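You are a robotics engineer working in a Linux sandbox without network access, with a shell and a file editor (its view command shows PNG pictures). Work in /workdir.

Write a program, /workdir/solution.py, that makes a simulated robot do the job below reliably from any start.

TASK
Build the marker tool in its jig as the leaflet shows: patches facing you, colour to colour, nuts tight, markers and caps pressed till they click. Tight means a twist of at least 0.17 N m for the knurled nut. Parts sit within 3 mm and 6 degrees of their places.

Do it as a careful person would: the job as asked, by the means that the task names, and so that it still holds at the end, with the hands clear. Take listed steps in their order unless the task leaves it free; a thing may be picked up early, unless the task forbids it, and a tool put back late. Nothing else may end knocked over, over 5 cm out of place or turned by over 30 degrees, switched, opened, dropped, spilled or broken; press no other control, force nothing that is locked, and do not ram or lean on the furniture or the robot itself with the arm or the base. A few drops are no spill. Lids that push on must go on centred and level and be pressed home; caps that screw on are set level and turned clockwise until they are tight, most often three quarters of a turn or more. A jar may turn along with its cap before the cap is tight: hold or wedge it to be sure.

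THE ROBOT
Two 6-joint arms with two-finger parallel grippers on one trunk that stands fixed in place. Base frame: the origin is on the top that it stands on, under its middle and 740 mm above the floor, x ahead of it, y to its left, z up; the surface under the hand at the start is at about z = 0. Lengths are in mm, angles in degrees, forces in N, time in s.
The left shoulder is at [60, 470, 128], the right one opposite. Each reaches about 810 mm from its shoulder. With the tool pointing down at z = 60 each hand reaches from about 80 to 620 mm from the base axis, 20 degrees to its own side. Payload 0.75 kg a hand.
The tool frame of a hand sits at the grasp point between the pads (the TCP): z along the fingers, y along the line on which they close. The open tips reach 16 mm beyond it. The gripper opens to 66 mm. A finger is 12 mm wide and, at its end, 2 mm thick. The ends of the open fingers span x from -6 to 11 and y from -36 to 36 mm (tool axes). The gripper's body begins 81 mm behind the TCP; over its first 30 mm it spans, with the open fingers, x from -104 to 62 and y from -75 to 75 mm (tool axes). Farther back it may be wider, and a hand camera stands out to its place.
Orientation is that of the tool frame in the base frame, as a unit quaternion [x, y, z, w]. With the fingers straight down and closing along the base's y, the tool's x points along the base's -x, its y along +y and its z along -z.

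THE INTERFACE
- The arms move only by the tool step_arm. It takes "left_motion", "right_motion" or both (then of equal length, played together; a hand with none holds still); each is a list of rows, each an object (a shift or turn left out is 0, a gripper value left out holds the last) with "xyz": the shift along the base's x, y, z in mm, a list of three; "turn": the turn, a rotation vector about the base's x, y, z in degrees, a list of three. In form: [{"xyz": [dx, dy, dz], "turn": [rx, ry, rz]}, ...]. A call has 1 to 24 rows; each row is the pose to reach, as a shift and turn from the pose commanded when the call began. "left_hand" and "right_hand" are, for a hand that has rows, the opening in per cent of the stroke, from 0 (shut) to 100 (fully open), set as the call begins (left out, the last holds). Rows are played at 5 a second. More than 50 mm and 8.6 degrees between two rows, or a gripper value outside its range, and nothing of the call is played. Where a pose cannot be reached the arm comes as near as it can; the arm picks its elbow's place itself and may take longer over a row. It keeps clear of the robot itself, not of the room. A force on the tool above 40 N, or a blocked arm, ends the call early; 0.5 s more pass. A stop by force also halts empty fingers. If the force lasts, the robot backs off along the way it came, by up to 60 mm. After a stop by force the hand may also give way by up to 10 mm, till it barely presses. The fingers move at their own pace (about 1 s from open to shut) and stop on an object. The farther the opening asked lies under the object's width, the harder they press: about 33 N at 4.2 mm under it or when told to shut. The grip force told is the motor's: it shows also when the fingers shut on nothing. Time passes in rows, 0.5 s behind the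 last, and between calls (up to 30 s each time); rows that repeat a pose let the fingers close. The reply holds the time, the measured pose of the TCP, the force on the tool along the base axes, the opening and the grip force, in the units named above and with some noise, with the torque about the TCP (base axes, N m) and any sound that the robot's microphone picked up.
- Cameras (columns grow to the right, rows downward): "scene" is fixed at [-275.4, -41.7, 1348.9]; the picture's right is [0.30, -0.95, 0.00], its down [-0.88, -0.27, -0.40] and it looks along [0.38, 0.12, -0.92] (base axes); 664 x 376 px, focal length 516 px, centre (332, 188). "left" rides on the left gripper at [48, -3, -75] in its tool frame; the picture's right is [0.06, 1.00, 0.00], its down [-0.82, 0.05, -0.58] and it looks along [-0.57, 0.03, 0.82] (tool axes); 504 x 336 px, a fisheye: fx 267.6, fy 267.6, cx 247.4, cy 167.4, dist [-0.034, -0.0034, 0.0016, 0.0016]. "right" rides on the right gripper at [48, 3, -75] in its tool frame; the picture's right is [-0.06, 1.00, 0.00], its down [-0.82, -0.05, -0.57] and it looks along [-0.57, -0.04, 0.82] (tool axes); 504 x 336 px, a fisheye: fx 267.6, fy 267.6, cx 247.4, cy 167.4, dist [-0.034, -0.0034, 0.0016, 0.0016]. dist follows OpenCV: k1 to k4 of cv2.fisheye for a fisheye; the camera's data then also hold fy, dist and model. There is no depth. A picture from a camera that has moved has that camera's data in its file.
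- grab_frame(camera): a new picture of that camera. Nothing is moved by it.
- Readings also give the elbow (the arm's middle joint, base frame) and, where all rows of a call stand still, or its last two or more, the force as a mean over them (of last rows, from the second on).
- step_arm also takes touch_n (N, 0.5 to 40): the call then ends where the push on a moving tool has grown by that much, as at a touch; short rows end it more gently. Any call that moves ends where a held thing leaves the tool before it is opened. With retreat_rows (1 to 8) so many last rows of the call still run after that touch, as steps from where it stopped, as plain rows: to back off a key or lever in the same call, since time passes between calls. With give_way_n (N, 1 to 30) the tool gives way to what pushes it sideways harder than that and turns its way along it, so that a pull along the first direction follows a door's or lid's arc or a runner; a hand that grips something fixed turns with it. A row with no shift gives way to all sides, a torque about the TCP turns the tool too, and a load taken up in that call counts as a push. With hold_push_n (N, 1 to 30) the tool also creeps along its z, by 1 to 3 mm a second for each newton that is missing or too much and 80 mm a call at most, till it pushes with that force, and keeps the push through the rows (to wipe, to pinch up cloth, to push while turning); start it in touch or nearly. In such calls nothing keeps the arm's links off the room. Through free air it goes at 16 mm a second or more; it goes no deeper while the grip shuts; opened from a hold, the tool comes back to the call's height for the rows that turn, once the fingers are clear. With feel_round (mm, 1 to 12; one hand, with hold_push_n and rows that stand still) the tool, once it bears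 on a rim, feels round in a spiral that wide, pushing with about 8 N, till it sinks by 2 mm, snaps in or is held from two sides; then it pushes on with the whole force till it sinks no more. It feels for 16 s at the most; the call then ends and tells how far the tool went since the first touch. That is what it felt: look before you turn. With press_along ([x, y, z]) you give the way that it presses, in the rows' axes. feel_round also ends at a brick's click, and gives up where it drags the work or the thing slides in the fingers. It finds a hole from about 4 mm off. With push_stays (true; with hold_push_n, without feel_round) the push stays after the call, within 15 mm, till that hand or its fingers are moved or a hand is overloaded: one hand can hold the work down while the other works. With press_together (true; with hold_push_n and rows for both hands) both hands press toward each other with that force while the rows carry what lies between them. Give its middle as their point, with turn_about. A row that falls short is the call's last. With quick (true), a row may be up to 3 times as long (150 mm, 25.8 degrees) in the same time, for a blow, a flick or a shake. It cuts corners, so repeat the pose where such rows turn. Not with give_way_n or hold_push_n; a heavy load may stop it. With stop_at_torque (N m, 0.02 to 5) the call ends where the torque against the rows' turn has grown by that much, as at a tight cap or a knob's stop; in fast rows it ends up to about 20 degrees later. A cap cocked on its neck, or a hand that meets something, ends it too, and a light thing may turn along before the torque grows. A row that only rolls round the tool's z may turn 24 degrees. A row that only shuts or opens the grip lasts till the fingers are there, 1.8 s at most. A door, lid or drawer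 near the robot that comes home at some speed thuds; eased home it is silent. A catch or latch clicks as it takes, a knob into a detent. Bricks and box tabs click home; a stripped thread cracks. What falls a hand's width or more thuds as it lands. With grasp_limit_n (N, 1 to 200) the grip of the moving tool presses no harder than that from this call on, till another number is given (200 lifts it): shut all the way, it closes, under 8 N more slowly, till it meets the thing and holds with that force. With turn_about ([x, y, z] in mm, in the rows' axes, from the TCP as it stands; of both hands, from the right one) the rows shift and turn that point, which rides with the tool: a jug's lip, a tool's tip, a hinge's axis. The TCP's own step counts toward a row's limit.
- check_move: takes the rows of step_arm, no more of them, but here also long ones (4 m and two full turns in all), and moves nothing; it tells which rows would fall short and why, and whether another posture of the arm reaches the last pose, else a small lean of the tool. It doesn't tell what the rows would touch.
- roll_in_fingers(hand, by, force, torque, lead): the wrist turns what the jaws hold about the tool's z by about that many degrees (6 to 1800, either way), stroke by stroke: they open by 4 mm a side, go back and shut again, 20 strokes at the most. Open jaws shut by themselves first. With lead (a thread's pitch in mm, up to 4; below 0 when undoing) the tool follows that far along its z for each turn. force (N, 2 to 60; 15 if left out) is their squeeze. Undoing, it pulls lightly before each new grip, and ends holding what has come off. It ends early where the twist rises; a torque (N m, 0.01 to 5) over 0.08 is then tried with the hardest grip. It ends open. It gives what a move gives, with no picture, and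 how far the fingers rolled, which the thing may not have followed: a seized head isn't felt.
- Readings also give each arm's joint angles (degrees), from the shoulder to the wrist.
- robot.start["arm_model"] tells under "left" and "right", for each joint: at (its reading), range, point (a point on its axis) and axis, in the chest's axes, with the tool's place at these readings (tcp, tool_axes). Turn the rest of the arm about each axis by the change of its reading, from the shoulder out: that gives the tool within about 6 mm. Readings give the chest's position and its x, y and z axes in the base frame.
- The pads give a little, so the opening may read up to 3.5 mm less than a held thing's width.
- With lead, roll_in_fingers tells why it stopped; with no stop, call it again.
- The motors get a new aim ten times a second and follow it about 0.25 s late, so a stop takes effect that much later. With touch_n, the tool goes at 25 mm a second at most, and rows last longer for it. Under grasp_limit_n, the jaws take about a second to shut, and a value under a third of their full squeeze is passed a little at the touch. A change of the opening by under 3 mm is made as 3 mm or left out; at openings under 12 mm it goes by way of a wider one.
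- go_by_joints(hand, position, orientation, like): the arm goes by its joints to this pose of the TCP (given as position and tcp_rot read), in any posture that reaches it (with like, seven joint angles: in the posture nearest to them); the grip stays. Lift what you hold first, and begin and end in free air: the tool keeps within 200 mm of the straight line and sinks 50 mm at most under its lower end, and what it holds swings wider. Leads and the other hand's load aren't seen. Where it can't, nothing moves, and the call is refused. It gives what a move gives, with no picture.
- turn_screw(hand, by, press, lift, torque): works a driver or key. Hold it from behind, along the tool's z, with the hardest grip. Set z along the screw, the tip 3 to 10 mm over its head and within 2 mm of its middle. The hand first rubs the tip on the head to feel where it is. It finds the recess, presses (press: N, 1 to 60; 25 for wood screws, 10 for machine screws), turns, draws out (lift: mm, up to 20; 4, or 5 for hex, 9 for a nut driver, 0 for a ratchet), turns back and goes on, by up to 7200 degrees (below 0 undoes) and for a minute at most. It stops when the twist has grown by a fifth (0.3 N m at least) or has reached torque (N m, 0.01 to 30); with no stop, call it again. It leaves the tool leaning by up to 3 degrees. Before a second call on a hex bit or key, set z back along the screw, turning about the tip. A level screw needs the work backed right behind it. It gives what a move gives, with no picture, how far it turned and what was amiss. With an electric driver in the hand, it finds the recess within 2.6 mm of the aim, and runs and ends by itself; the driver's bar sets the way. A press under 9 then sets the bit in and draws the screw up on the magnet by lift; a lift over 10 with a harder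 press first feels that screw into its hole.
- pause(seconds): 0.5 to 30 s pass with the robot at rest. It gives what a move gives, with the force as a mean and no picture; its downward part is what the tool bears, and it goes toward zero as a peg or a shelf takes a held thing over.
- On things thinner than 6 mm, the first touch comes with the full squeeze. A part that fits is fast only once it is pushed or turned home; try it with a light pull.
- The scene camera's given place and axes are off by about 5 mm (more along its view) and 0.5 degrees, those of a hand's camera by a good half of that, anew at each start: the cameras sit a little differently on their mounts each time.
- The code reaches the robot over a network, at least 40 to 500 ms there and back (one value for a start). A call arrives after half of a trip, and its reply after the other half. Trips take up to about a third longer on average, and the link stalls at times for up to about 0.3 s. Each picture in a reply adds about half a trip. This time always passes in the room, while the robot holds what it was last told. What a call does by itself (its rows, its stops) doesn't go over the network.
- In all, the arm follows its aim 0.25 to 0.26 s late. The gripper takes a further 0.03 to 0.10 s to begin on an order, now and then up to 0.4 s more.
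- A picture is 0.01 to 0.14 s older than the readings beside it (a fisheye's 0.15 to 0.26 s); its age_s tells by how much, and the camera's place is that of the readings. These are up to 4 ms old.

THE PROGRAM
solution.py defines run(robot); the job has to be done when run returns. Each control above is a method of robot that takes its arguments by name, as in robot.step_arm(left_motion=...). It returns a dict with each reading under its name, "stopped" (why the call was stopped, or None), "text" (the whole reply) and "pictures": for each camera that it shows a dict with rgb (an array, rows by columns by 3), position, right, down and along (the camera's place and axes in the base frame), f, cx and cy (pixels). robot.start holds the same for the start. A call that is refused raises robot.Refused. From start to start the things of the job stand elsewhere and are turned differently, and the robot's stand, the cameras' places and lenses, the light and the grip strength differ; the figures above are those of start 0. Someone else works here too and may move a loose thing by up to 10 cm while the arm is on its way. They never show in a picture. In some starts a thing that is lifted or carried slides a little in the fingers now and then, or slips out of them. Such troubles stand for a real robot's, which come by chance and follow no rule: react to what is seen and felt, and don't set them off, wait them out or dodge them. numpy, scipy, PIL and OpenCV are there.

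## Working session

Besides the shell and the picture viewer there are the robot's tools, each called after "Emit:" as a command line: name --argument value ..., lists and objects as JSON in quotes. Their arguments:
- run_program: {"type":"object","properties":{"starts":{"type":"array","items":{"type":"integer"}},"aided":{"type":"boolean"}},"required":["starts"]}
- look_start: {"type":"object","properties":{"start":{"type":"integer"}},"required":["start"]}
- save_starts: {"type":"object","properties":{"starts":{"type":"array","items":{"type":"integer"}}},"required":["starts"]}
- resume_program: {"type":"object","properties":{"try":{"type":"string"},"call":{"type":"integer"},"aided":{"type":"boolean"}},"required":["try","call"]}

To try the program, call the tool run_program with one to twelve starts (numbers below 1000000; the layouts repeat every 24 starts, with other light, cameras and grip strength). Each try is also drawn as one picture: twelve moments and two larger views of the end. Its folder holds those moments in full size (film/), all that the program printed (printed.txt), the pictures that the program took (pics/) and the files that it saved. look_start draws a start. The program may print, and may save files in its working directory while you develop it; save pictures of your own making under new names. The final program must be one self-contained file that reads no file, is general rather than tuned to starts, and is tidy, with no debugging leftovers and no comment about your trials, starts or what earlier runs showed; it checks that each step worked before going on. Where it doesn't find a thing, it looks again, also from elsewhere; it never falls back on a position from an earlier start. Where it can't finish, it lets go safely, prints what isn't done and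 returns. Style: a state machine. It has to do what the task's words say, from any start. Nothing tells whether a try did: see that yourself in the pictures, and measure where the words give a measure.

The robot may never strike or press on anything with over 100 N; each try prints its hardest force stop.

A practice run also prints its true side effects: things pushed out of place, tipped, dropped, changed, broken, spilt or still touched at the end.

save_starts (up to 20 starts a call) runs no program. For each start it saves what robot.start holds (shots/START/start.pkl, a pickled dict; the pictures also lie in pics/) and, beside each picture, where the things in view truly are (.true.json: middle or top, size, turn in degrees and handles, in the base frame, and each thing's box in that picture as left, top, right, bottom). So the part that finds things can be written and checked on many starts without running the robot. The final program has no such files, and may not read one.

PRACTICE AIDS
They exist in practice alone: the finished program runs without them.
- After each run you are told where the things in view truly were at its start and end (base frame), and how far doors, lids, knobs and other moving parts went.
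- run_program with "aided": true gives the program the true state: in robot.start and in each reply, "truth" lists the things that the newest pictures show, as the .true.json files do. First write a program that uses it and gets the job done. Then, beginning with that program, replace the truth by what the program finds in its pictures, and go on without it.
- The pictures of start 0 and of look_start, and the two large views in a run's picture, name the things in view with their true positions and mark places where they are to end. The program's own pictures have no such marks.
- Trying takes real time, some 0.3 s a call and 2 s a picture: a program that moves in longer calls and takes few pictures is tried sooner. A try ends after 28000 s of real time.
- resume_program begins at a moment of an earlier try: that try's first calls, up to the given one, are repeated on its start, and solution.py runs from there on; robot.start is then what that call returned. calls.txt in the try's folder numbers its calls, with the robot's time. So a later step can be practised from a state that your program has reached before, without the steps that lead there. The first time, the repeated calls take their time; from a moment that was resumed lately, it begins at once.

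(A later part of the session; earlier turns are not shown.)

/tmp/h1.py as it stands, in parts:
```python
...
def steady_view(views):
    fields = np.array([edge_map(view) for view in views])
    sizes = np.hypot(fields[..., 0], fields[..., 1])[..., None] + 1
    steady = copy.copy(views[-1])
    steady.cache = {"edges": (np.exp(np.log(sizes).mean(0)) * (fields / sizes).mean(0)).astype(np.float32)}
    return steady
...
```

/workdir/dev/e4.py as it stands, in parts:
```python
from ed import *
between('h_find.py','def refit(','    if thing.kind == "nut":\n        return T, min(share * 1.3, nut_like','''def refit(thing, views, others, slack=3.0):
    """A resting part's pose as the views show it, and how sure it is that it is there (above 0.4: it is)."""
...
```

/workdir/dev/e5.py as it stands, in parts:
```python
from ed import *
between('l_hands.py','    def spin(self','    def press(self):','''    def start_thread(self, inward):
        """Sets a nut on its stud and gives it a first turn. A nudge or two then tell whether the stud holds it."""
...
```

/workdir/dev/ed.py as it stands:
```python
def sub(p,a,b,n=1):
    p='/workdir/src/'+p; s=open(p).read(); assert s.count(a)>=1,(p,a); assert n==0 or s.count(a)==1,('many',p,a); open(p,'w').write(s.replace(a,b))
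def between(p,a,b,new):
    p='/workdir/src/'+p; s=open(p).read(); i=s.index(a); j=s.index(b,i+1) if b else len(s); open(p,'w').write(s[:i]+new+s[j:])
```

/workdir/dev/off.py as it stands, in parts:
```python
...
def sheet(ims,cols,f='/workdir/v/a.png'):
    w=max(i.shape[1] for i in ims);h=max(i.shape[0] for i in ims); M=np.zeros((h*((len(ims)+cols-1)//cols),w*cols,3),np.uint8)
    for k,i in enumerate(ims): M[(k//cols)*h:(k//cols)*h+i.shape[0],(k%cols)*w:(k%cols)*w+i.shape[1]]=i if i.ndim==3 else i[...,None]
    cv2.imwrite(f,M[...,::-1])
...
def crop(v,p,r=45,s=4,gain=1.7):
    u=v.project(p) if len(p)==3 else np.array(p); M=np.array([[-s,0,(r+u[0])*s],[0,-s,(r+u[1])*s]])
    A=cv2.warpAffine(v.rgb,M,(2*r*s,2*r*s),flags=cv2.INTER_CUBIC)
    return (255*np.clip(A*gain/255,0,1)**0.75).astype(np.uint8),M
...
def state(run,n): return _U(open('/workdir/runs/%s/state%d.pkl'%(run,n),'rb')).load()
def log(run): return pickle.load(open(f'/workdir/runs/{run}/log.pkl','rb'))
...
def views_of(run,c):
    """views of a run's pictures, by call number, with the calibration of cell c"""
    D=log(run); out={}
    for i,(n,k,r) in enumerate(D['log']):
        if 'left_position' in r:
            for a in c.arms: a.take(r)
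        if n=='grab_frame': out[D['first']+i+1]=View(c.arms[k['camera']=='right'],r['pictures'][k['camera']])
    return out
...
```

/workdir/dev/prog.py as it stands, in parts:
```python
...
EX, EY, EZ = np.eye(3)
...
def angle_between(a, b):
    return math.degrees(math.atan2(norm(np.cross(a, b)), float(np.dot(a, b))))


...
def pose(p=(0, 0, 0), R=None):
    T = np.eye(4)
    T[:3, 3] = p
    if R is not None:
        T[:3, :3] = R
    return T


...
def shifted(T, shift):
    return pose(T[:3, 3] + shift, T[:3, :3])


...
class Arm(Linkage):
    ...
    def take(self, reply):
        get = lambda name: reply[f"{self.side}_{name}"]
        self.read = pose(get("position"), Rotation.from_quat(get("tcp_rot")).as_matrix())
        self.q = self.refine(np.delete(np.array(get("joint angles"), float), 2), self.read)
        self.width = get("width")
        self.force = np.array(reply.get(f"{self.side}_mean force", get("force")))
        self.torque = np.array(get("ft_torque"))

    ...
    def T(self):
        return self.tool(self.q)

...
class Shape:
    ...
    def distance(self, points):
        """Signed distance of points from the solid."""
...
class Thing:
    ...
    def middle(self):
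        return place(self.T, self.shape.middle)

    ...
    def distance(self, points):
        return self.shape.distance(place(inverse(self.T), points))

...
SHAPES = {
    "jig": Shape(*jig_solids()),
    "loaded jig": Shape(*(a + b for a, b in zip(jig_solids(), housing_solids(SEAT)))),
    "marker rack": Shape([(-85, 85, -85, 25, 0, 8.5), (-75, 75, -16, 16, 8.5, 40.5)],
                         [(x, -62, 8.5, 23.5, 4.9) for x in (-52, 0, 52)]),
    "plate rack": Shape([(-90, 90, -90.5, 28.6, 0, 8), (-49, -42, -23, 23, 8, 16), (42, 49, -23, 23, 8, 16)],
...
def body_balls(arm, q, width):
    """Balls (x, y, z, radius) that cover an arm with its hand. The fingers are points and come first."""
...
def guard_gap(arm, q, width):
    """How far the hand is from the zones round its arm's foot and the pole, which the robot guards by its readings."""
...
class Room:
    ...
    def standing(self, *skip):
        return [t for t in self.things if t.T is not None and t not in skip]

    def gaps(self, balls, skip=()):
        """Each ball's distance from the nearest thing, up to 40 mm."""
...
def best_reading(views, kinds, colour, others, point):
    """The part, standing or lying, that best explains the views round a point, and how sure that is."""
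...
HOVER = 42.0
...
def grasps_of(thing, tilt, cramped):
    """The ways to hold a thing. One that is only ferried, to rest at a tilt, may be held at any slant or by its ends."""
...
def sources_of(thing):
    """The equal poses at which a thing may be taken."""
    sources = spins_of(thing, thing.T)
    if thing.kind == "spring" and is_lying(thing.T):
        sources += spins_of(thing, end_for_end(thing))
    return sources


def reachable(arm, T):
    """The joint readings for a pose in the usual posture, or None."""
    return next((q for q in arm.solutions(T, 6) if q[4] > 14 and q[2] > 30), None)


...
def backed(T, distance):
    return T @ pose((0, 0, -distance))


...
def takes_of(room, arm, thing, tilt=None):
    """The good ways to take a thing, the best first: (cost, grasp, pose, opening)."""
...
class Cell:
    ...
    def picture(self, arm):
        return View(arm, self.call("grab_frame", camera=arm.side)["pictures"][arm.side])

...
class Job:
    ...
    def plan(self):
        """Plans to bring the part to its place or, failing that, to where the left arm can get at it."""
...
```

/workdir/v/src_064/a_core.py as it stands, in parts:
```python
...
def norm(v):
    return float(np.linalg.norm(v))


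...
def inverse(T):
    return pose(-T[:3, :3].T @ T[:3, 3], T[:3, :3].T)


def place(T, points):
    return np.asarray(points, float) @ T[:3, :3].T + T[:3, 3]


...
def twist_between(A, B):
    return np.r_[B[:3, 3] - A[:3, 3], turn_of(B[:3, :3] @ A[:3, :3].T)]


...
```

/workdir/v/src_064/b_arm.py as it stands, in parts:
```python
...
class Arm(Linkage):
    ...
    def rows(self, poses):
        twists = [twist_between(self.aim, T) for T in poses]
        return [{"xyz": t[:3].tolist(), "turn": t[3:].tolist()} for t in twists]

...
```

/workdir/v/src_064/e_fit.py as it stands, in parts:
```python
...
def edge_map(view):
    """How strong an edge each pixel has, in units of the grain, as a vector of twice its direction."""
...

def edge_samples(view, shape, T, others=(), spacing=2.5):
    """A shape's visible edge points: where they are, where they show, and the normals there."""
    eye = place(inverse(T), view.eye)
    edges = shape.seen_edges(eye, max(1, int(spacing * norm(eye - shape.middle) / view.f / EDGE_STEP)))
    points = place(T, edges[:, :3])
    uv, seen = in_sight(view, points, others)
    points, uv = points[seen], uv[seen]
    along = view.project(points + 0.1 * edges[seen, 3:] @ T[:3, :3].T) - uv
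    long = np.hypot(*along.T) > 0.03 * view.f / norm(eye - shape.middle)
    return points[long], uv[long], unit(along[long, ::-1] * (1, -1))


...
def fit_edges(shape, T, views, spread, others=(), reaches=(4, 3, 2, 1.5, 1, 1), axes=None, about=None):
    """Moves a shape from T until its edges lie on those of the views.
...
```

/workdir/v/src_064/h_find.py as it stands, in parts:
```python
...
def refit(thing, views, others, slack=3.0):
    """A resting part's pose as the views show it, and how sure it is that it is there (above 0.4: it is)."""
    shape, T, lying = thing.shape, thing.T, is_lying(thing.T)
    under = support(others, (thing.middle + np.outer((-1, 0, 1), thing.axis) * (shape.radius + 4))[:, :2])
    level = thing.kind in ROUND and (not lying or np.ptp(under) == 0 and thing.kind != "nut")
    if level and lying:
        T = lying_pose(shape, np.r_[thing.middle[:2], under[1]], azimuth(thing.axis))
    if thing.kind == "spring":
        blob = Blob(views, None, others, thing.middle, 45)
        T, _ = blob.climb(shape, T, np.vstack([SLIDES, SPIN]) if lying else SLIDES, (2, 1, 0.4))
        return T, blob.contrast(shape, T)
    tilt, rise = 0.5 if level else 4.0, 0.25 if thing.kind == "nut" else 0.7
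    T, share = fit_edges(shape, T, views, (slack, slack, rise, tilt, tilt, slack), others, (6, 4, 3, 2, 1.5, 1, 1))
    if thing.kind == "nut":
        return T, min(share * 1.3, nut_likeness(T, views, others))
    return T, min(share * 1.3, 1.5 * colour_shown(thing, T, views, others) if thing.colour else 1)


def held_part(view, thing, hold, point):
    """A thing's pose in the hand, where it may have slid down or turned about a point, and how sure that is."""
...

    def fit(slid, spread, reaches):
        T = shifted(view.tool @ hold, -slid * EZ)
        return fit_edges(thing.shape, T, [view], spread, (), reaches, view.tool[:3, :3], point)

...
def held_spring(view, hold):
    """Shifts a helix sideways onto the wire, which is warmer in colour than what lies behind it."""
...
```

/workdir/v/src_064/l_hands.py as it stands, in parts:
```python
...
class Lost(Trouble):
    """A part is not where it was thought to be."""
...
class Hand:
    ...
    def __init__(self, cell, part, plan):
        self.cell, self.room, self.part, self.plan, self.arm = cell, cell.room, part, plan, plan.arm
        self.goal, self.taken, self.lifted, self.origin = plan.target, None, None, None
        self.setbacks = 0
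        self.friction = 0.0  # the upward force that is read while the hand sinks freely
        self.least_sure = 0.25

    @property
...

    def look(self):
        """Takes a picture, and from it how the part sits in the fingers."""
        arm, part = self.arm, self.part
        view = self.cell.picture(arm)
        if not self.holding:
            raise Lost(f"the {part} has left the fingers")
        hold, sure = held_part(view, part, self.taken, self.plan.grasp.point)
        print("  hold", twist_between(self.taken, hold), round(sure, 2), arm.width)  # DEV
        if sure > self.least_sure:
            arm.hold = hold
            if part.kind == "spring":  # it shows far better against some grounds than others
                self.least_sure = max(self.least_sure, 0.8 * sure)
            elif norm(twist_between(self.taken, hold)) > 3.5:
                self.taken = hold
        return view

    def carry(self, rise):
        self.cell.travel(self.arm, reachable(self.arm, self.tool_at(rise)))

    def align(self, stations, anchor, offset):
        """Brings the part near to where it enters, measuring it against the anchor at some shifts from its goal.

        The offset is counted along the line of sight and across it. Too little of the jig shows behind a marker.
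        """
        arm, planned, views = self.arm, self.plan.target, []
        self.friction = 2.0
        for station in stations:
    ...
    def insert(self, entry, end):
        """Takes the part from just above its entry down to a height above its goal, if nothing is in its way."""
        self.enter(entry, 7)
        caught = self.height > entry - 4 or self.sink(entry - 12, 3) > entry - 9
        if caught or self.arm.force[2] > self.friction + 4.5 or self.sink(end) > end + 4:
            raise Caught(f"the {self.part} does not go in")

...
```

```bash
cd /workdir; head -20 src/a_core.py; cat dev/ed.py; cat dev/grips.py; cat src/k_cell.py
```

```text
import collections
import itertools
import math

import cv2
import numpy as np
from scipy.optimize import minimize
from scipy.spatial.transform import Rotation

cv2.setNumThreads(1)

# ------------------------------------------------------------------ geometry
# Lengths are in mm and angles in degrees; a pose is a 4 x 4 matrix.

EX, EY, EZ = np.eye(3)


class Trouble(Exception):
    """A step did not work out and may be tried again."""

def sub(p,a,b,n=1):
    p='/workdir/src/'+p; s=open(p).read(); assert s.count(a)>=1,(p,a); assert n==0 or s.count(a)==1,('many',p,a); open(p,'w').write(s.replace(a,b))
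def between(p,a,b,new):
    p='/workdir/src/'+p; s=open(p).read(); i=s.index(a); j=s.index(b,i+1) if b else len(s); open(p,'w').write(s[:i]+new+s[j:])
import sys; sys.path.insert(0,'/workdir/dev')
from off import *
import re
def grips(run):
    D=log(run); G=D['log']; txt=open(f'/workdir/runs/{run}/printed.txt').read().split('\n')
    first=min(int(m.group(1)) for l in txt for m in [re.match(r'\[(\d+) t',l)] if m); c=state(run,first).cell; V=views_of(run,c)
    out=[]; cur=None
    for k,(n,kw,r) in enumerate(G,1):
        if '_arms' not in r: continue
        loads=[(i,a) for i,a in enumerate(r['_arms']) if a['load']!='None']
        if not loads: cur=None; continue
        i,a=loads[0]
        if cur is None: cur=dict(run=run,name=a['load'],kind=a['load'].split()[-1],taken=a['hold'],views=[],old=[],calls=[]); out.append(cur)
        if n=='grab_frame' and V[k].arm is c.arms[i]:
            cur['views'].append(V[k]); cur['old'].append(G[k][2]['_arms'][i]['hold']); cur['calls'].append(k)
    # outcome after each hold line
    hs=[i for i,l in enumerate(txt) if l.startswith('  hold')]; res=[]
    for a,b in zip(hs,hs[1:]+[len(txt)]):
        L=txt[a:b]; res.append(None if not any(l.startswith('  enter') for l in L) else not any(l.startswith('trouble') and ('go in' in l or 'go onto' in l) for l in L))
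    tot=sum(len(g['views']) for g in out)
    if tot!=len(res): print('mismatch',run,tot,len(res))
    it=iter(res)
    for g in out:
        g['ok']=[next(it,None) for _ in g['views']]; h=g['taken']
        z=np.linspace(-20,130,601); P=place(h,z[:,None]*EZ); g['point']=z[np.linalg.norm(P-(2.7,0,11),axis=1).argmin()]*EZ
        for v in g['views']: v.cache.clear(); v.arm.cell=None
    return [g for g in out if g['views']]
def all_grips(pat='06[124]*'): return [g for f in sorted(glob.glob(f'/workdir/runs/{pat}/grips.pkl')) for g in pickle.load(open(f,'rb'))]
if __name__=='__main__':
    for run in sys.argv[1:]:
        g=grips(run); pickle.dump(g,open(f'/workdir/runs/{run}/grips.pkl','wb')); print(run,len(g),flush=True)


# ------------------------------------------------------------------ the cell

PARK = {"left": (300, 470, 260), "right": (300, -470, 260)}
# Place of the tool, heading of the camera, lean and its heading.
SURVEY = {
    "left": [((190, 270, 200), -15, -20, -5), ((180, 140, 210), 0, -25, -20), ((190, 260, 210), 25, 20, -155),
             ((350, 110, 180), 70, 25, -110), ((420, 470, 210), 155, -25, 170), ((340, 420, 210), 25, -25, 30),
             ((260, 440, 220), 15, -20, 0), ((410, 460, 190), 25, 30, -145), ((220, 430, 180), -45, 0, 0),
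             ((170, 80, 210), 125, 30, -35), ((390, 280, 210), 165, 20, -20), ((410, 490, 250), -170, 30, 20)],
    "right": [((390, -110, 230), -65, 20, 100), ((390, -40, 200), -35, 25, 130), ((160, 30, 200), 5, 20, 160),
              ((170, -110, 220), 95, -20, 90), ((310, -100, 190), 95, -20, 85), ((320, -180, 190), 100, 5, -55),
              ((350, -170, 200), 160, 20, -35), ((410, -100, 230), -180, 30, -25)],
}


class Cell:
    """The two arms in their room, and what they have found there."""

    def __init__(self, robot):
        self.robot, self.room = robot, Room()
        self.left, self.right = self.arms = [Arm(self, side) for side in ("left", "right")]
        self.views, self.combings, self.clicks = [], 0, 0
        self.jig, self.loaded = None, False

    def call(self, name, **arguments):
        reply = getattr(self.robot, name)(**arguments)
        if reply.get("heard"): print("  HEARD", reply["heard"])  # DEV
        self.clicks += any(word in str(reply.get("heard")) for word in ("snap", "click"))
        if "left_position" in reply:
            for arm in self.arms:
                arm.take(reply)
                if arm.load is not None:
                    arm.load.T = arm.T @ arm.hold
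        return reply

    def picture(self, arm):
        return View(arm, self.call("grab_frame", camera=arm.side)["pictures"][arm.side])

    def travel(self, arm, q, rest=2, width=None):
        """Goes to joint readings through free air, after the other arm has made room."""
        for other in self.arms:
            if other is not arm and q is not None:
                self.park(other)
        self.go(arm, q, rest, width)

    def park(self, arm):
        if norm(arm.T[:3, 3] - PARK[arm.side]) > 40:
            self.go(arm, reachable(arm, pose(PARK[arm.side], tool_turn(0))), 0)

    def go(self, arm, q, rest, width=None):
        """The fingers narrow before the way, and widen after it."""
        if width is not None and width < arm.width - 2:
            arm.grip(width, 4)
        way = None if q is None else self.room.way(arm, q, arm.width)
        if way is None:
            raise Trouble(f"the {arm.side} arm has no free way")
        arm.follow(way, rest=rest)
        if width is not None and width > arm.width + 2:
            arm.grip(width, 4)

    def look_from(self, arm, q):
        self.travel(arm, q, width=66 if arm.load is None else None)
        return self.picture(arm)

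    def arm_for(self, point):
        return self.left if point[1] > -30 else self.right

    def look_at(self, point, looks, far=150.0, skip=(), slant=5):
        """Views of a point along about the given headings."""
        arm, views = self.arm_for(point), []
        for look in looks:
            q = viewpoint(self.room, arm, point, look, far, skip, slant)
            if q is not None and self.room.way(arm, q, 66, False) is not None:
                views.append(self.look_from(arm, q))
        return views

    def look_over(self):
        """Views of the whole bench, with both hands."""
        views = []
        for arm in self.arms:
            for point, *turns in SURVEY[arm.side]:
                for lift in (0, 50):
                    q = reachable(arm, pose(point + lift * EZ, tool_turn(*turns)))
                    if q is not None and self.room.clearance(arm, q, 66) > 5 and self.room.way(arm, q, 66, False) is not None:
                        views.append(self.look_from(arm, q))
                        break
        return views

    def comb(self):
        """Closer views of the whole bench, from other sides each time."""
        self.combings += 1
        views = []
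        for row, y in enumerate(range(540, -240, -130)):
            for column, x in enumerate((150, 310, 470)[::1 - 2 * (row % 2)]):
                point = np.array([x, y, 0.0])
                swing = wrap(100 * (row + column) + 70 * self.combings, 240)
                views += self.look_at(point, [azimuth(point - self.arm_for(point).shoulder) + swing], 240, self.room.things)
        return views

    def add(self, kind, T, colour=None, shape=None):
        self.room.things.append(Thing(kind, shape or SHAPES[kind], T, colour))
        return self.room.things[-1]

    def survey(self):
        """Looks over the bench with both hands, calibrates the arms and finds the large things."""
        room = self.room
        guess = self.add("leaflet", pose((455, 200, 0), about(1, 30)), shape=Shape([(0, 10, -260, 260, 0, 330)]))
        try:
            self.views = self.look_over()
        finally:
            room.things.remove(guess)
        points = calibrate(self.arms, self.views)
        for arm in self.arms:
            balance_colours(arm, self.views)
        jig, share = find_big("jig", Chart(self.views, (80, 420, 0, 400)), [], yaws=range(78, 103, 3))
        if share < 0.4:
            raise Trouble("the jig was not found")
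        for arm in self.arms:
            arm.fix[14] -= jig[2, 3]
        for view in self.views:
            view.set_pose(shifted(view.T, -jig[2, 3] * EZ))
        self.jig = self.add("jig", flat_pose(*jig[:2, 3], 0, yaw_of(jig) - 180))
        bench = self.jig.T @ flat_pose(0, 0, 0, 90)
        room.wall = place(bench, (0, 436, 0))[1]
        self.add("other kit", bench, shape=Shape([(-60, 215, -900, -405, 0, 80), (250, 420, -900, -535, 0, 260)]))
        room.things.append(find_leaflet(bench, points - jig[2, 3] * EZ, self.views, room.standing()))
        chart = Chart(self.views, step=2.5)
        for kind, yaws in (("marker rack", range(-150, -30, 4)), ("plate rack", range(-150, -30, 4))):
            T, share = find_big(kind, chart, room.standing(), yaws=yaws)
            if share > 0.35:
                self.add(kind, T)

    def drift(self, views):
        """The small motion from the surveyed jig to the one in some views: what the arm's calibration leaves there."""
        jig, shape = self.jig, SHAPES["loaded jig" if self.loaded else "jig"]
        others = [t for t in self.room.standing(jig) if not (self.loaded and t.kind == "housing")]
        fits = [fit_edges(shape, jig.T @ pose(along * EX), views, (1.5, 1.5, 1, 0.1, 0.1, 0.2), others)
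                for along in (0, -2.5, 2.5, -5, 5)]
        T, share = max(fits, key=lambda fit: fit[1] - 0.004 * norm(fit[0][:3, 3] - jig.T[:3, 3]) ** 2)
        print("  drift", T[:3, 3] - jig.T[:3, 3], round(share, 2))  # DEV
        return T @ inverse(jig.T) if share > 0.4 else pose()

    @property
    def holes(self):
        return [t.T @ pose((x, 0, 8.5)) for t in self.room.things if t.kind == "marker rack" for x in (-52, 0, 52)]

    def fill_rack(self, markers):
        """Takes markers that did not show to stand in the rack's other holes, till a closer look tells."""
        free = [T for T in self.holes if all(m.T is None or norm(m.T - T) > 5 for m in markers)]
        for marker, T in zip([m for m in markers if m.T is None], free):
            marker.T = T

    def detect(self, lost, views, bounds=BENCH, blanks=()):
        """Looks for lost parts in the views, the plainest kinds first. Blanks are places known to be empty."""
        room, fine, coarse = self.room, Chart(views, bounds, 2.0), Chart(views, bounds, 3.0)
        of = lambda *kinds: [part for part in lost if part.kind in kinds and part.T is None]
        for part in lost:
            part.T = None
        for part in of("housing"):
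            T, share = find_big("housing", fine, room.standing(), yaws=range(0, 180, 4))
            if share > 0.4:
                others = room.standing()
                part.T = max((T, T @ flat_pose(0, 0, 0, 180)), key=lambda T: patches_match(T, views, others))
        for part in of("plate"):
            T, share = find_big("plate", fine, room.standing(), (16.0, 0.0), range(0, 180, 4))
            part.T = T if share > 0.4 else None
        for part in of("marker"):
            shown = [colour_shown(part, T, views, room.standing()) for T in self.holes]
            part.T = self.holes[np.argmax(shown)] if max(shown, default=0) > 0.3 else None
        if of("nut"):
            for part, (found, likeness) in zip(of("nut"), find_nuts(fine, room.standing())):
                part.T = found.T if likeness > 0.5 else None
        for colour, *sought in [(colour, "plunger", "cap", "marker") for colour in COLOURS] + [(None, "spring"), (None, "nut")]:
            wanted = [part for part in of(*sought) if part.colour == colour]
            kinds = sorted({part.kind for part in wanted})
            readings = find_blobs(coarse, kinds, colour, room.standing(), 5 if colour else 10) if wanted else []
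            for found, contrast in readings:
                part = next((part for part in wanted if part.kind == found.kind and part.T is None), None)
                if part is not None and contrast > 0.4 and all(norm(found.middle - p) > 15 for p in blanks):
                    part.T = found.T
```

```bash
cd /workdir; grep -nE "spring|trouble|found" runs/064_start236/printed.txt | head -60; ls runs/064_start236 | head -30; sed -n 1,400p runs/064_start236/calls.txt | awk 'NR>=95 && NR<=175' | cut -c1-110
```

```text
25:  inspect spring [128. 184.  15.] [0. 0. 1.] 2 0.69
26:spring left  cost 5.0 lean 0 40.4 40.4
27:  pick spring [-1.4  0.   0.   0.   0.   0. ] 0.71
28:  pick spring [0. 0. 0. 0. 0. 0.] 0.75
44:[104 t=213] spring
45:  inspect spring [233. 553.  15.] [0. 0. 1.] 2 0.64
46:spring left  cost 7.0 lean 12 40.4 40.4
47:  pick spring [0.6 0.  0.  0.  0.  0. ] 0.6
48:  pick spring [ 0. -1.  0.  0.  0.  0.] 0.68
61:trouble: the spring does not go in
64:[137 t=278] spring
65:  inspect spring [232.74 552.6   15.  ] [0. 0. 1.] 2 0.65
66:spring left  cost 6.9 lean 12 40.4 40.4
67:  pick spring [ 0. -1.  0.  0.  0.  0.] 0.56
68:  pick spring [0.  0.4 0.  0.  0.  0. ] 0.66
84:[171 t=339] spring
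85:  inspect spring [182.  558.   10.2] [ 1.   -0.05  0.  ] 2 0.67
86:trouble: there is no way to take the spring
87:[177 t=356] spring
88:  inspect spring [182.  558.   10.2] [ 0.99 -0.1   0.  ] 1 0.67
89:trouble: there is no way to take the spring
90:[179 t=365] spring
91:  inspect spring [181.  559.   10.2] [ 1.   -0.05  0.  ] 1 0.66
92:trouble: there is no way to take the spring
93:[181 t=374] spring
94:  inspect spring [182.  559.   10.2] [ 1.   -0.05  0.  ] 1 0.69
95:trouble: there is no way to take the spring
96:[183 t=382] spring
97:  inspect spring [182.  558.   10.2] [ 0.99 -0.1   0.  ] 1 0.68
98:trouble: there is no way to take the spring
99:[185 t=389] spring
100:  inspect spring [182.  559.   10.2] [1. 0. 0.] 1 0.65
101:trouble: there is no way to take the spring
102:[187 t=397] spring
103:  inspect spring [182.  559.   10.2] [ 0.99 -0.1   0.  ] 1 0.68
104:trouble: there is no way to take the spring
105:[189 t=406] spring
106:  inspect spring [182.  559.   10.2] [ 0.99 -0.1   0.  ] 1 0.67
107:trouble: there is no way to take the spring
108:[191 t=416] spring
109:  inspect spring [181.  558.   10.2] [ 0.99 -0.1   0.  ] 1 0.66
110:trouble: there is no way to take the spring
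111:[193 t=426] spring
112:  inspect spring [182.  559.   10.2] [-0.99  0.16  0.  ] 1 0.7
113:trouble: there is no way to take the spring
114:not done: spring, teal plunger, purple plunger, orange plunger, plate, nut, nut, teal marker, purple marker, orange marker, teal cap, purple cap, orange cap
calls.txt
film
film.png
grips.pkl
log.pkl
pics
printed.txt
solution.py
state104.pkl
state137.pkl
state171.pkl
state177.pkl
state179.pkl
state181.pkl
state183.pkl
state185.pkl
state187.pkl
state189.pkl
state191.pkl
state193.pkl
state45.pkl
state71.pkl
95 201.1 s step_arm
96 202.6 s step_arm
97 203.7 s step_arm
98 204.8 s step_arm
99 207.3 s step_arm
100 209.5 s step_arm
101 209.7 s grab_frame
102 211.9 s step_arm
103 213.4 s step_arm
104 213.6 s grab_frame
105 217.2 s step_arm
106 217.4 s grab_frame
107 223.4 s step_arm
108 227.1 s step_arm
109 227.3 s grab_frame
110 232.2 s step_arm
111 237.9 s step_arm
112 239.2 s step_arm
113 239.4 s grab_frame
114 241.3 s step_arm
115 241.5 s grab_frame
116 243.2 s step_arm
117 244.9 s step_arm
118 247.1 s step_arm
119 247.2 s grab_frame
120 251.2 s step_arm
121 252.8 s step_arm
122 253.0 s grab_frame
123 255.5 s step_arm
124 255.7 s grab_frame
125 258.9 s step_arm
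126 260.0 s step_arm
127 261.7 s step_arm
128 262.8 s step_arm
129 264.7 s step_arm
130 268.4 s step_arm
131 270.4 s step_arm
132 270.6 s grab_frame
133 271.9 s step_arm
134 273.4 s step_arm
135 274.5 s step_arm
136 276.0 s step_arm
137 278.1 s step_arm
138 280.0 s step_arm
139 281.5 s step_arm
140 281.7 s grab_frame
141 287.7 s step_arm
142 291.4 s step_arm
143 291.6 s grab_frame
144 295.6 s step_arm
145 301.4 s step_arm
146 304.2 s step_arm
147 304.4 s grab_frame
148 306.0 s step_arm
149 306.2 s grab_frame
150 308.0 s step_arm
151 309.1 s step_arm
152 310.2 s step_arm
153 311.4 s step_arm
154 313.1 s step_arm
155 315.2 s step_arm
156 315.4 s grab_frame
157 319.4 s step_arm
158 320.9 s step_arm
159 321.1 s grab_frame
160 323.8 s step_arm
161 324.0 s grab_frame
162 326.9 s step_arm
163 328.1 s step_arm
164 329.2 s step_arm
165 331.3 s step_arm
166 332.9 s step_arm
167 334.2 s step_arm
168 335.3 s step_arm
169 336.8 s step_arm
170 338.9 s step_arm
171 339.1 s grab_frame
172 343.4 s step_arm
173 344.9 s step_arm
174 345.1 s grab_frame
175 351.4 s step_arm
```

```bash
cd /workdir; cp -r src v/src_064b 2>/dev/null; python3 - <<'E'
import sys; sys.path.insert(0,'dev')
from ed import *
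sub('a_core.py','import collections\n','import collections\nimport copy\n')
sub('e_fit.py','def edge_samples(','''def steady_view(views):
    """The last of some views of one hand, with only the edges that stay in place in them all: those of what it holds."""
    fields = np.array([edge_map(view) for view in views])
    sizes = np.hypot(fields[..., 0], fields[..., 1])[..., None] + 1
    steady = copy.copy(views[-1])
    steady.cache = {"edges": (np.exp(np.log(sizes).mean(0)) * (fields / sizes).mean(0)).astype(np.float32)}
    return steady


def edge_samples(''')
sub('h_find.py','''    if thing.kind == "spring":
        return held_spring(view, hold)

    def fit(slid''','''    def fit(slid''')
between('l_hands.py','    def look(self):','    def carry(self','''    def look(self):
        """Takes a picture, and from it how the part sits in the fingers."""
        view = self.cell.picture(self.arm)
        if not self.holding:
            raise Lost(f"the {self.part} has left the fingers")
        hold, sure = held_spring(view, self.taken) if self.part.kind == "spring" else self.steady_hold(view)
        print("  hold", twist_between(self.taken, hold), round(sure, 2), self.arm.width, len(self.seen))  # DEV
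        if sure > self.least_sure:
            self.arm.hold = hold
            if self.part.kind == "spring":  # it shows far better against some grounds than others
                self.least_sure = max(self.least_sure, 0.8 * sure)
        return view

    def steady_hold(self, view):
        """The part's pose in the hand by the views since it last slid, and how sure that is."""
        part, hold, point = self.part, self.arm.hold, self.plan.grasp.point
        fresh, share = held_part(view, part, hold, point)
        _, unmoved = fit_edges(part.shape, view.tool @ hold, [view], [0.01] * 6, reaches=(1,))
        if not self.seen or share > unmoved + 0.3 and norm(place(fresh @ inverse(hold), self.tip) - self.tip) > 1.5:
            self.seen = []
            if share > self.least_sure and norm(twist_between(self.taken, fresh)) > 3.5:
                self.taken = fresh
        self.seen = self.seen[:1] + self.seen[1:][-1:] + [view]
        return held_part(steady_view(self.seen), part, self.taken, point)

''')
sub('l_hands.py','''        self.least_sure = 0.25
''','''        self.least_sure, self.seen = 0.25, []
''')
E
cat > /tmp/k1.py <<'E'
import sys; sys.path.insert(0,'/workdir/dev')
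from off import *
run='064_start236'; J=state(run,45); c=J.cell; V=views_of(run,c)
ims=[]
for k in (106,109,113,115,119,140,143,147,149,174):
    v=V[k]; A,M=crop(v,np.array([178,545,12.]),r=60,s=2); cv2.putText(A,str(k),(3,15),0,0.6,(255,255,0),1); ims.append(A)
sheet(ims,5)
for t in c.room.things: print(t, None if t.T is None else t.middle)
E
python3 /tmp/k1.py
```

```text
pole [  0.   0. 450.]
foot [ 60. 470.  75.]
foot [  60. -470.   75.]
housing [328.31 144.45  48.98]
spring [128. 184.  15.]
spring [233. 552.  15.]
spring [174. 539.  15.]
orange plunger [ 62.25 312.14  26.58]
purple plunger [403.94 473.93  25.85]
teal plunger [370.84 357.31  25.78]
plate [276.91 411.53  21.35]
nut [ 400.01 -119.16    8.7 ]
nut [210.7  -43.13   8.34]
orange marker [338.7  -75.93  69.28]
purple marker [ 338.55 -127.93   69.56]
teal marker [338.85 -23.93  69.01]
orange cap [74.93 -9.95  8.01]
purple cap [398.85 244.55   7.9 ]
teal cap [133.02   9.65   7.71]
jig [218.37 167.02  42.25]
other kit [ 398.03 -485.57  130.  ]
leaflet [598.68 166.33  93.67]
marker rack [308.67 -76.09  20.05]
plate rack [245.83 412.55  10.61]
```

View /workdir/v/a.png

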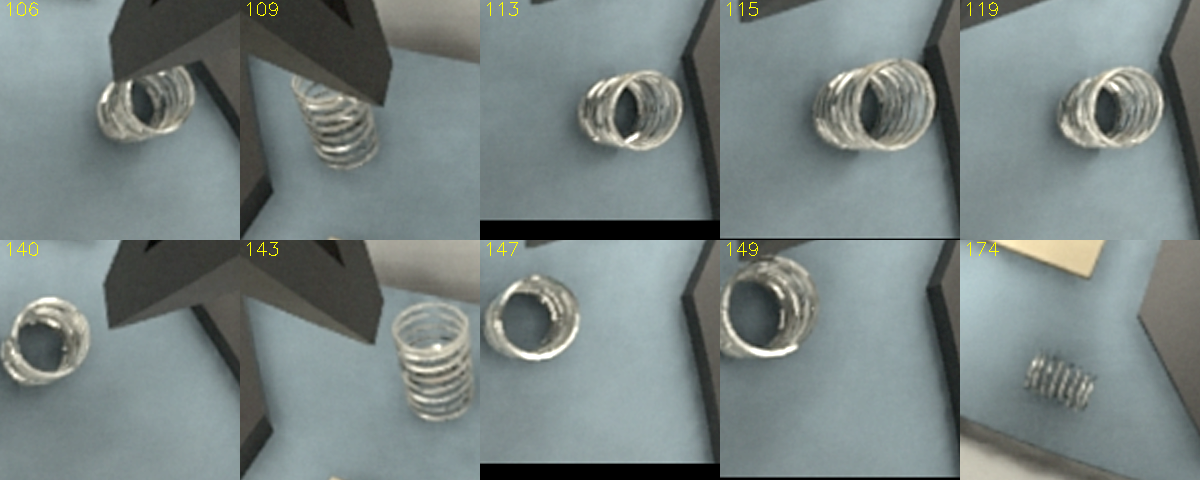

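```bash
cd /workdir; cat > /tmp/k2.py <<'E'
import sys; sys.path.insert(0,'/workdir/dev')
from off import *
run='064_start236'; J=state(run,45); c=J.cell; V=views_of(run,c)
others=[t for t in c.room.standing() if not (t.kind=='spring' and t.middle[1]>530 and t.middle[0]<200)]
sp=[t for t in c.room.things if t.kind=='spring'][2]
for ks in ((113,115,119),(132,),(140,143),(147,149),(156,)):
    for p in ((174,539,0),(190,550,0)):
        try:
            f,s=best_reading([V[k] for k in ks],('spring',),None,others,np.array(p,float)); print(ks,f.middle,f.axis,round(s,2))
        except Exception as e: print(ks,e)
D=log(run); arm=c.left
for i,(n,k,r) in list(enumerate(D['log'],1))[104:176]:
    if 'left_position' not in r: continue
    arm.take(r); b=body_balls(arm,arm.q,arm.width)
    g=[(t.distance(b[:,:3])-b[:,3]) for t in (sp,Thing('spring',SHAPES['spring'],pose((192,553,0))))]
    print(i,n[:4],len(k.get('left_motion',[])),arm.T[:3,3],round(arm.width,1),'gap %.1f %.1f'%(g[0].min(),g[1].min()),r.get('heard') or '')
E
python3 /tmp/k2.py
```

```text
(113, 115, 119) [173. 540.  15.] [0. 0. 1.] 0.67
(113, 115, 119) [171.  538.   10.2] [0.81 0.59 0.  ] 0.65
(132,) [173. 540.  15.] [0. 0. 1.] 0.66
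(132,) [170.  538.   10.2] [0.81 0.59 0.  ] 0.66
(140, 143) [203. 546.  15.] [0. 0. 1.] 0.53
(140, 143) [202. 547.  15.] [0. 0. 1.] 0.61
(147, 149) [202. 547.  15.] [0. 0. 1.] 0.65
(147, 149) [203. 546.  15.] [0. 0. 1.] 0.63
(156,) [184.  558.   10.2] [-0.99  0.1   0.  ] 0.75
(156,) [183.  557.   10.2] [-1.    0.05  0.  ] 0.79
105 step 13 [231.01 542.85  78.65] 65.8 gap 34.8 33.1 
107 step 24 [342.65 446.47 163.25] 65.8 gap 197.2 188.9 
108 step 15 [241.66 523.11  71.02] 65.8 gap 36.6 34.4 
110 step 4 [241.38 523.41  70.53] 40.6 gap 44.1 37.3 
111 step 24 [238.14 537.59  77.46] 40.6 gap 44.2 37.7 
112 step 3 [239.35 540.33  74.64] 40.6 gap 42.9 34.6 
114 step 5 [237.35 544.86  53.63] 40.6 gap 29.8 15.2 
116 step 4 [235.96 546.97  33.55] 40.6 gap 21.2 6.5 
117 step 5 [235.99 546.56  33.47] 19.0 gap 30.7 13.4 
118 step 7 [235.42 545.89  71.97] 19.0 gap 46.3 33.1 
120 step 15 [219.84 159.25 150.72] 19.0 gap 374.5 386.8 
121 step 4 [218.7  160.72 139.26] 19.0 gap 370.0 382.3 
123 step 3 [219.6  161.37 128.9 ] 19.0 gap 366.9 379.3 
125 step 2 [219.69 161.78 128.2 ] 19.0 gap 366.3 378.7 
126 step 2 [219.69 161.58 127.21] 19.0 gap 366.3 378.7 
127 step 5 [219.58 161.61 122.71] 19.0 gap 365.1 377.6 
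128 step 2 [219.58 161.61 122.81] 19.0 gap 365.1 377.6 
129 step 6 [219.6  162.1  153.91] 19.0 gap 372.6 384.8 
130 step 15 [234.85 546.13  83.63] 19.0 gap 53.9 43.2 
131 step 6 [235.52 546.89  45.53] 19.0 gap 34.8 17.0 
133 step 2 [235.49 546.11  39.11] 19.0 gap 32.4 15.0 
134 step 4 [235.49 546.56  33.27] 19.0 gap 30.2 12.9 
135 step 2 [235.48 546.95  33.36] 19.0 gap 30.3 12.9 
136 step 4 [235.12 547.84  33.47] 40.2 gap 20.8 5.4 
137 step 7 [238.7  540.8   74.07] 40.2 gap 42.3 33.8 
138 step 5 [232.35 544.17  79.74] 40.2 gap 42.6 35.6 
139 step 4 [232.33 544.68  79.82] 65.9 gap 36.2 33.8 
141 step 24 [343.36 448.46 163.92] 65.9 gap 197.7 189.2 
142 step 15 [239.55 522.06  72.79] 65.9 gap 37.0 35.9 
144 step 4 [239.14 522.16  72.49] 40.0 gap 44.2 38.5 
145 step 24 [328.75 493.6  142.25] 40.0 gap 169.8 158.0 
146 step 10 [239.83 540.85  74.23] 40.0 gap 43.1 34.3 
148 step 4 [237.27 544.    52.23] 40.0 gap 29.5 14.7 
150 step 4 [236.66 548.13  32.86] 40.0 gap 21.8 6.4 
151 step 2 [233.72 546.8   33.96] 40.0 gap 19.8 5.2 
152 step 2 [234.86 548.45  34.12] 40.0 gap 20.9 5.2 
153 step 2 [235.54 547.66  34.22] 40.0 gap 21.4 6.2 
154 step 5 [235.63 547.28  34.22] 19.0 gap 30.6 13.1 
155 step 7 [234.56 546.68  73.69] 19.0 gap 46.9 34.1 
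157 step 15 [218.99 161.95 153.87] 19.0 gap 372.8 385.1 
158 step 4 [219.39 161.05 141.01] 19.0 gap 370.2 382.5 
160 step 4 [219.58 160.96 129.2 ] 19.0 gap 367.3 379.7 
162 step 2 [219.15 162.17 127.7 ] 19.0 gap 365.6 378.1 
163 step 2 [219.35 162.06 127.9 ] 19.0 gap 365.8 378.3 
164 step 2 [218.96 161.46 128.12] 19.0 gap 366.5 379.0 
165 step 7 [219.25 160.71 118.35] 19.0 gap 364.9 377.4 
166 step 4 [218.87 162.09 113.26] 19.0 gap 362.8 374.9 
167 step 3 [219.2  161.32 109.87] 19.0 gap 362.4 373.3 
168 step 2 [219.4  161.44 109.75] 19.0 gap 362.4 373.3 
169 step 4 [219.61 160.93 109.66] 40.2 gap 362.5 373.5 
170 step 7 [218.9  153.25 151.55] 40.2 gap 379.6 392.4 
172 step 16 [168.55 543.54 177.68] 40.2 gap 131.8 131.6 
173 step 4 [168.54 543.13 177.59] 65.9 gap 132.9 131.5 
175 step 24 [341.83 420.13 195.75] 65.9 gap 226.2 220.4 
176 step 20 [219.18 499.37 106.05] 65.9 gap 79.7 73.8 
```

```bash
cd /workdir; cat > /tmp/k3.py <<'E'
import sys; sys.path.insert(0,'/workdir/dev')
from off import *
run='064_start236'; J=state(run,177); c=J.cell; room=c.room; arm=c.left
part=J.part; print(part,part.middle,part.axis,'wall',room.wall)
for room.cramped in (False,True):
    t=takes_of(room,arm,part,90); print(room.cramped,len(t),len(takes_of(room,arm,part)))
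room.cramped=True
import collections
C=collections.Counter(); rows=[]
for g in grasps_of(part,90,True):
    for T in sources_of(part):
        tool=T@inverse(g.hold)
        qs=[reachable(arm,at) for at in (tool,backed(tool,HOVER),shifted(tool,40*EZ))]
        if any(q is None for q in qs): C['reach']+=1; continue
        w=min(g.width+7,66); out=[]
        for q in qs:
            b=body_balls(arm,q,w); f=b[:,3]==0; gaps=room.gaps(b,[part])
            out.append((b[:,2].min(),gaps[f].min(),gaps[~f].min(),(b[~f,2]-b[~f,3]).min(),guard_gap(arm,q,w)))
        out=np.min(out,0); rows.append((min(out[2:]),g.width,round(angle_between(tool[:3,2],-EZ)),tool[:3,2],tool[:3,0],out,qs[0]))
print(C,len(rows))
for r in sorted(rows,key=lambda r:-r[0])[:14]: print(*r)
E
python3 /tmp/k3.py; cat src/b_arm.py
```

```text
spring [182.  558.   10.2] [ 1.   -0.05  0.  ] wall 603.023685473442
False 0 0
True 0 0
Counter({'reach': 516}) 404
-16.211491520414143 30.0 0 [ 0.  0. -1.] [0.05 1.   0.  ] [  5.7    8.93 -16.21  86.7  -14.18] [ -32.78  -24.58  157.74   -2.59   46.88 -123.63]
-16.211491520414143 30.0 0 [ 0.  0. -1.] [0.05 1.   0.  ] [  5.7    8.93 -16.21  86.7  -14.18] [ -32.78  -24.58  157.74   -2.59   46.88 -123.63]
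-16.386576963643947 30.0 0 [ 0.  0. -1.] [0.05 1.   0.  ] [  5.7    6.73 -12.72  86.7  -16.39] [ -31.68  -25.1   158.09   -2.59   47.05 -122.53]
-16.386576963643947 30.0 0 [ 0.  0. -1.] [0.05 1.   0.  ] [  5.7    6.73 -12.72  86.7  -16.39] [ -31.68  -25.1   158.09   -2.59   47.05 -122.53]
-17.99914838161611 30.0 12 [ 0.01  0.21 -0.98] [0.05 0.98 0.21] [  5.44   8.38 -11.04  80.37 -18.  ] [-18.   -28.72 161.51 -18.85  43.88 -97.36]
-17.999148381616124 30.0 12 [ 0.01  0.21 -0.98] [0.05 0.98 0.21] [  5.44   8.38 -11.04  80.37 -18.  ] [-18.   -28.72 161.51 -18.85  43.88 -97.36]
-18.762168171619336 30.0 12 [ 0.01  0.21 -0.98] [0.05 0.98 0.21] [  4.72   6.67 -13.2   79.65 -18.76] [-16.56 -28.87 161.79 -18.96  44.06 -95.85]
-18.762168171619336 30.0 12 [ 0.01  0.21 -0.98] [0.05 0.98 0.21] [  4.72   6.67 -13.2   79.65 -18.76] [-16.56 -28.87 161.79 -18.96  44.06 -95.85]
-19.70669489205011 30.0 0 [ 0.  0. -1.] [0.05 1.   0.  ] [  5.7   11.25 -19.71  86.7  -11.91] [ -33.86  -24.06  157.39   -2.59   46.71 -124.71]
-19.70669489205011 30.0 0 [ 0.  0. -1.] [0.05 1.   0.  ] [  5.7   11.25 -19.71  86.7  -11.91] [ -33.86  -24.06  157.39   -2.59   46.71 -124.71]
-20.422771140190605 30.0 12 [ 0.01  0.21 -0.98] [0.05 0.98 0.21] [  3.99   4.41 -15.22  78.92 -20.42] [-15.09 -29.   162.06 -19.06  44.23 -94.31]
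-20.42277114019079 30.0 12 [ 0.01  0.21 -0.98] [0.05 0.98 0.21] [  3.99   4.41 -15.22  78.92 -20.42] [-15.09 -29.   162.06 -19.06  44.23 -94.31]
-24.324091255962486 30.0 22 [ 0.02  0.37 -0.93] [-0.05 -0.93 -0.37] [  3.67   4.08 -21.4   62.39 -24.32] [ -2.84 -28.32 163.94 -33.81  46.19 108.67]
-24.324091255962642 30.0 22 [ 0.02  0.37 -0.93] [-0.05 -0.93 -0.37] [  3.67   4.08 -21.4   62.39 -24.32] [ -2.84 -28.32 163.94 -33.81  46.19 108.67]


# -------------------------------------------------------------------- motion

# How far each joint trails its aim: an offset, its sag for 100 mm of its load's lever, its friction, and
# the friction's growth with that lever. The values are refined as the arm moves.
LAG = np.array([[0, 0, 0.17, 0], [0.1, -0.36, 0.22, 0.21], [0.1, -0.18, 0.2, 0.09],
                [0, 0, 0.12, 0], [-0.05, -0.15, 0.22, 0], [0, 0, 0.2, 0]])
LAG_SPREAD = np.array([[0.1, 0, 0.08, 0], [0.15, 0.15, 0.1, 0.08], [0.15, 0.07, 0.1, 0.04],
                       [0.1, 0.2, 0.07, 0], [0.1, 0.2, 0.08, 0.1], [0.1, 0, 0.08, 0]])
GIVE = np.array([0.3, 0.3, 0.13, 0.3, 0.15, 3.5])  # degrees for each N m
BEARING = 13.0  # N upward, more than the joints' friction feigns
SCATTER = 0.08  # degrees by which a joint that is driven is apt to miss


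def least_step(J, miss):
    """The joint step that best takes away a miss. It drives few joints, since each that is driven scatters."""
    options = []
    for driven in itertools.product((0, 1), repeat=6):
        A = J * driven
        step = np.linalg.solve(A.T @ A + 1e-4 * np.eye(6), A.T @ miss)
        options.append((norm(miss - A @ step) ** 2 + norm(SCATTER * A) ** 2, step))
    return min(options, key=lambda option: option[0])[1]


class Arm(Linkage):
    """Moves one arm in true coordinates, making up for its joints' friction."""

    def __init__(self, cell, side):
        super().__init__(side)
        self.cell, self.side = cell, side
        self.lag_model, self.lag_doubt = LAG.copy(), np.array([np.diag(spread ** 2) for spread in LAG_SPREAD])
        self.way = np.zeros(6)
        self.reading_bias, self.cast = [], np.zeros(2, np.float32)
        self.q = self.width = self.force = self.torque = self.read = None
        self.take(cell.robot.start)
        self.aim = self.aim_q = self.astray = None
        self.forget_aim()
        self.opening, self.load, self.hold = 100.0, None, None

    def take(self, reply):
        get = lambda name: reply[f"{self.side}_{name}"]
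        self.read = pose(get("position"), Rotation.from_quat(get("tcp_rot")).as_matrix())
        self.q = self.refine(np.delete(np.array(get("joint angles"), float), 2), self.read)
        self.width = get("width")
        self.force = np.array(reply.get(f"{self.side}_mean force", get("force")))
        self.torque = np.array(get("ft_torque"))

    @property
    def T(self):
        return self.tool(self.q)

    def forget_aim(self):
        """After a stop or a push the robot aims somewhere near the pose that it measures."""
        self.aim, self.aim_q, self.astray = self.read, self.q.copy(), True

    def renew_aim(self):
        """Gives the robot a known aim again, where the arm stands in free air."""
        q = self.q + self.lag(self.q, 0)
        T = self.nominal(q)
        try:
            reply = self.cell.call("go_by_joints", hand=self.side, position=T[:3, 3].tolist(),
                                   orientation=Rotation.from_matrix(T[:3, :3]).as_quat().tolist(),
                                   like=np.insert(q, 2, 0).tolist())
        except self.cell.robot.Refused:
            return
        if reply["stopped"]:
            self.forget_aim()
        else:
            self.aim, self.aim_q, self.astray = T, q, False

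    def rows(self, poses):
        twists = [twist_between(self.aim, T) for T in poses]
        return [{"xyz": t[:3].tolist(), "turn": t[3:].tolist()} for t in twists]

    def play(self, aims, width=None, **options):
        """Commands joint aims as they are, row by row. Returns the last reply."""
        if width is not None:
            self.opening = float(np.clip(width / 0.66, 0, 100))
            options[f"{self.side}_hand"] = self.opening
        reply = None
        for first in range(0, len(aims), 24):
            part = aims[first:first + 24]
            poses = [self.nominal(q) for q in part]
            reply = self.cell.call("step_arm", **{f"{self.side}_motion": self.rows(poses)}, **options)
            if reply["stopped"] or "out of reach" in reply["text"]:
                self.forget_aim()
                reply["stopped"] = reply["stopped"] or "out of reach"
                break
            self.aim, self.aim_q = poses[-1], part[-1]
        return reply

    def subdivide(self, aims, speed):
        """Joint aims with rows put in so that no step is longer than speed allows."""
        out, last = [], self.aim_q
        for q in aims:
            fine = [self.nominal(last + (q - last) * t) for t in np.linspace(0, 1, 5)]
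            steps = [twist_between(a, b) for a, b in zip(fine, fine[1:])]
            need = 4 * max(max(norm(s[:3]) / speed, norm(s[3:]) / 7.6) for s in steps)
            count = max(1, math.ceil(max(need, np.abs(q - last).max() / 12)))
            out += [last + (q - last) * (i + 1) / count for i in range(count)]
            last = q
        return out

    def lag_terms(self, q, way):
        T, points, axes = self.chain(q)
        masses = ((points[2], 0.2 * (np.arange(6) < 2)), (points[3], 0.2), (points[3] + 100 * T[:3, 2], 0.6))
        lever = sum(share * (np.cross(EZ, at - points) * axes).sum(1) for at, share in masses) / 100
        return np.c_[np.ones(6), lever, way * np.ones(6), way * np.abs(lever)]

    def lag(self, q, way):
        """How far the aims lie from joints that turn up (1) or down (-1), or rest free of friction (0)."""
        return (self.lag_terms(q, way) * self.lag_model).sum(1)

    def lead(self, path):
        """The aims that bring the joints along a path in spite of their friction."""
        aims, last = [], self.q
        for q in path:
            moving = np.abs(q - last) > 0.04
            self.way = np.where(moving, np.sign(q - last), self.way)
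            last = np.where(moving, q, last)
            aims.append(last + self.lag(q, self.way * moving))
        return aims

    def follow(self, path, speed=42.0, rest=1, free=True):
        """Goes through joint readings. In free air it learns how far the joints trail."""
        before = self.q if len(path) < 2 else path[-2]
        aims = self.subdivide(self.lead(path), speed)
        reply = self.play(aims + aims[-1:] * rest)
        if not free:
            return
        if reply["stopped"]:
            raise Trouble(f"the {self.side} arm was stopped: {reply['stopped']}")
        if rest and norm(self.miss(self.tool(path[-1]))) > 30:
            self.forget_aim()
            raise Trouble(f"the {self.side} arm did not get where it was sent")
        if self.astray:
            self.renew_aim()
        elif rest:
            self.learn(np.abs(path[-1] - before) > 0.08)

    def learn(self, driven):
        """Takes note of how far the joints that were driven now trail."""
        terms, surprise = self.lag_terms(self.q, self.way), self.aim_q - self.q - self.lag(self.q, self.way)
        for j in np.flatnonzero(driven):
            doubt = self.lag_doubt[j]
            doubt[0, 0] += 0.04 ** 2 + 0.1 * min(max(abs(surprise[j]) - 0.3, 0), 0.5) ** 2
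            gain = doubt @ terms[j] / (terms[j] @ doubt @ terms[j] + 0.15 ** 2)
            self.lag_model[j] += gain * np.clip(surprise[j], -0.8, 0.8)
            doubt -= np.outer(gain, terms[j] @ doubt)

    def line(self, T, start=None, step=20.0):
        """Joint readings along the straight line to T, or None where there are none."""
        q = self.q if start is None else start
        first = self.tool(q)
        twist = twist_between(first, T)
        count = max(1, math.ceil(max(norm(twist[:3]) / step, norm(twist[3:]) / 6)))
        path = []
        for i in range(count):
            new = self.solve(twisted(first, twist * (i + 1) / count), q)
            if new is None or np.abs(new - q).max() > 45:
                return None
            path.append(new)
            q = new
        return path

    def move(self, T, speed=30.0, **options):
        path = self.line(T, step=0.8 * speed)
        if path is None:
            raise Trouble(f"the {self.side} arm has no straight way")
        self.follow(path, speed + 14, **options)

    def miss(self, T, point=(0, 0, 0)):
        """How far a point of the tool is from where it would be with the tool at T."""
        return place(T, point) - place(self.T, point)

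    def settle(self, T, point=(0, 0, 0), side=0.5, height=1.0, tries=6, yaw=1.5):
        """Corrects the pose until the tool's point is within the given bounds, or rises off what it bears on."""
        bounds = np.array([side, side, height, 1.2, 1.2, yaw])
        for _ in range(tries):
            if self.force[2] > BEARING:
                T = shifted(T, (height + 0.3 - self.miss(T, point)[2]) * EZ)
            miss = np.r_[self.miss(T, point), twist_between(self.T, T)[3:]] / bounds
            if max(norm(miss[:2]), *np.abs(miss[2:])) < 1:
                return
            self.follow([self.q + least_step(self.jacobian(self.q, place(self.read, point)) / bounds[:, None], miss)])

    def swing(self, point, rise):
        """The joint step that raises a point of the tool by the shoulder alone."""
        return rise / self.jacobian(self.q, place(self.read, point))[2, 1] * (np.arange(6) == 1)

    def bend(self, force, point):
        """How far the joints' aims have to lie beyond a touch for the tool to press with a force at a point."""
        return GIVE * (np.degrees(self.jacobian(self.q, point)[:3]).T @ force) / 1000

    def grip(self, width, rows=1, **options):
        """Works the fingers with the joints aimed at the middle of their friction, where they don't creep."""
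        self.play([self.q + self.lag(self.q, 0)] * rows, width, **options)
```

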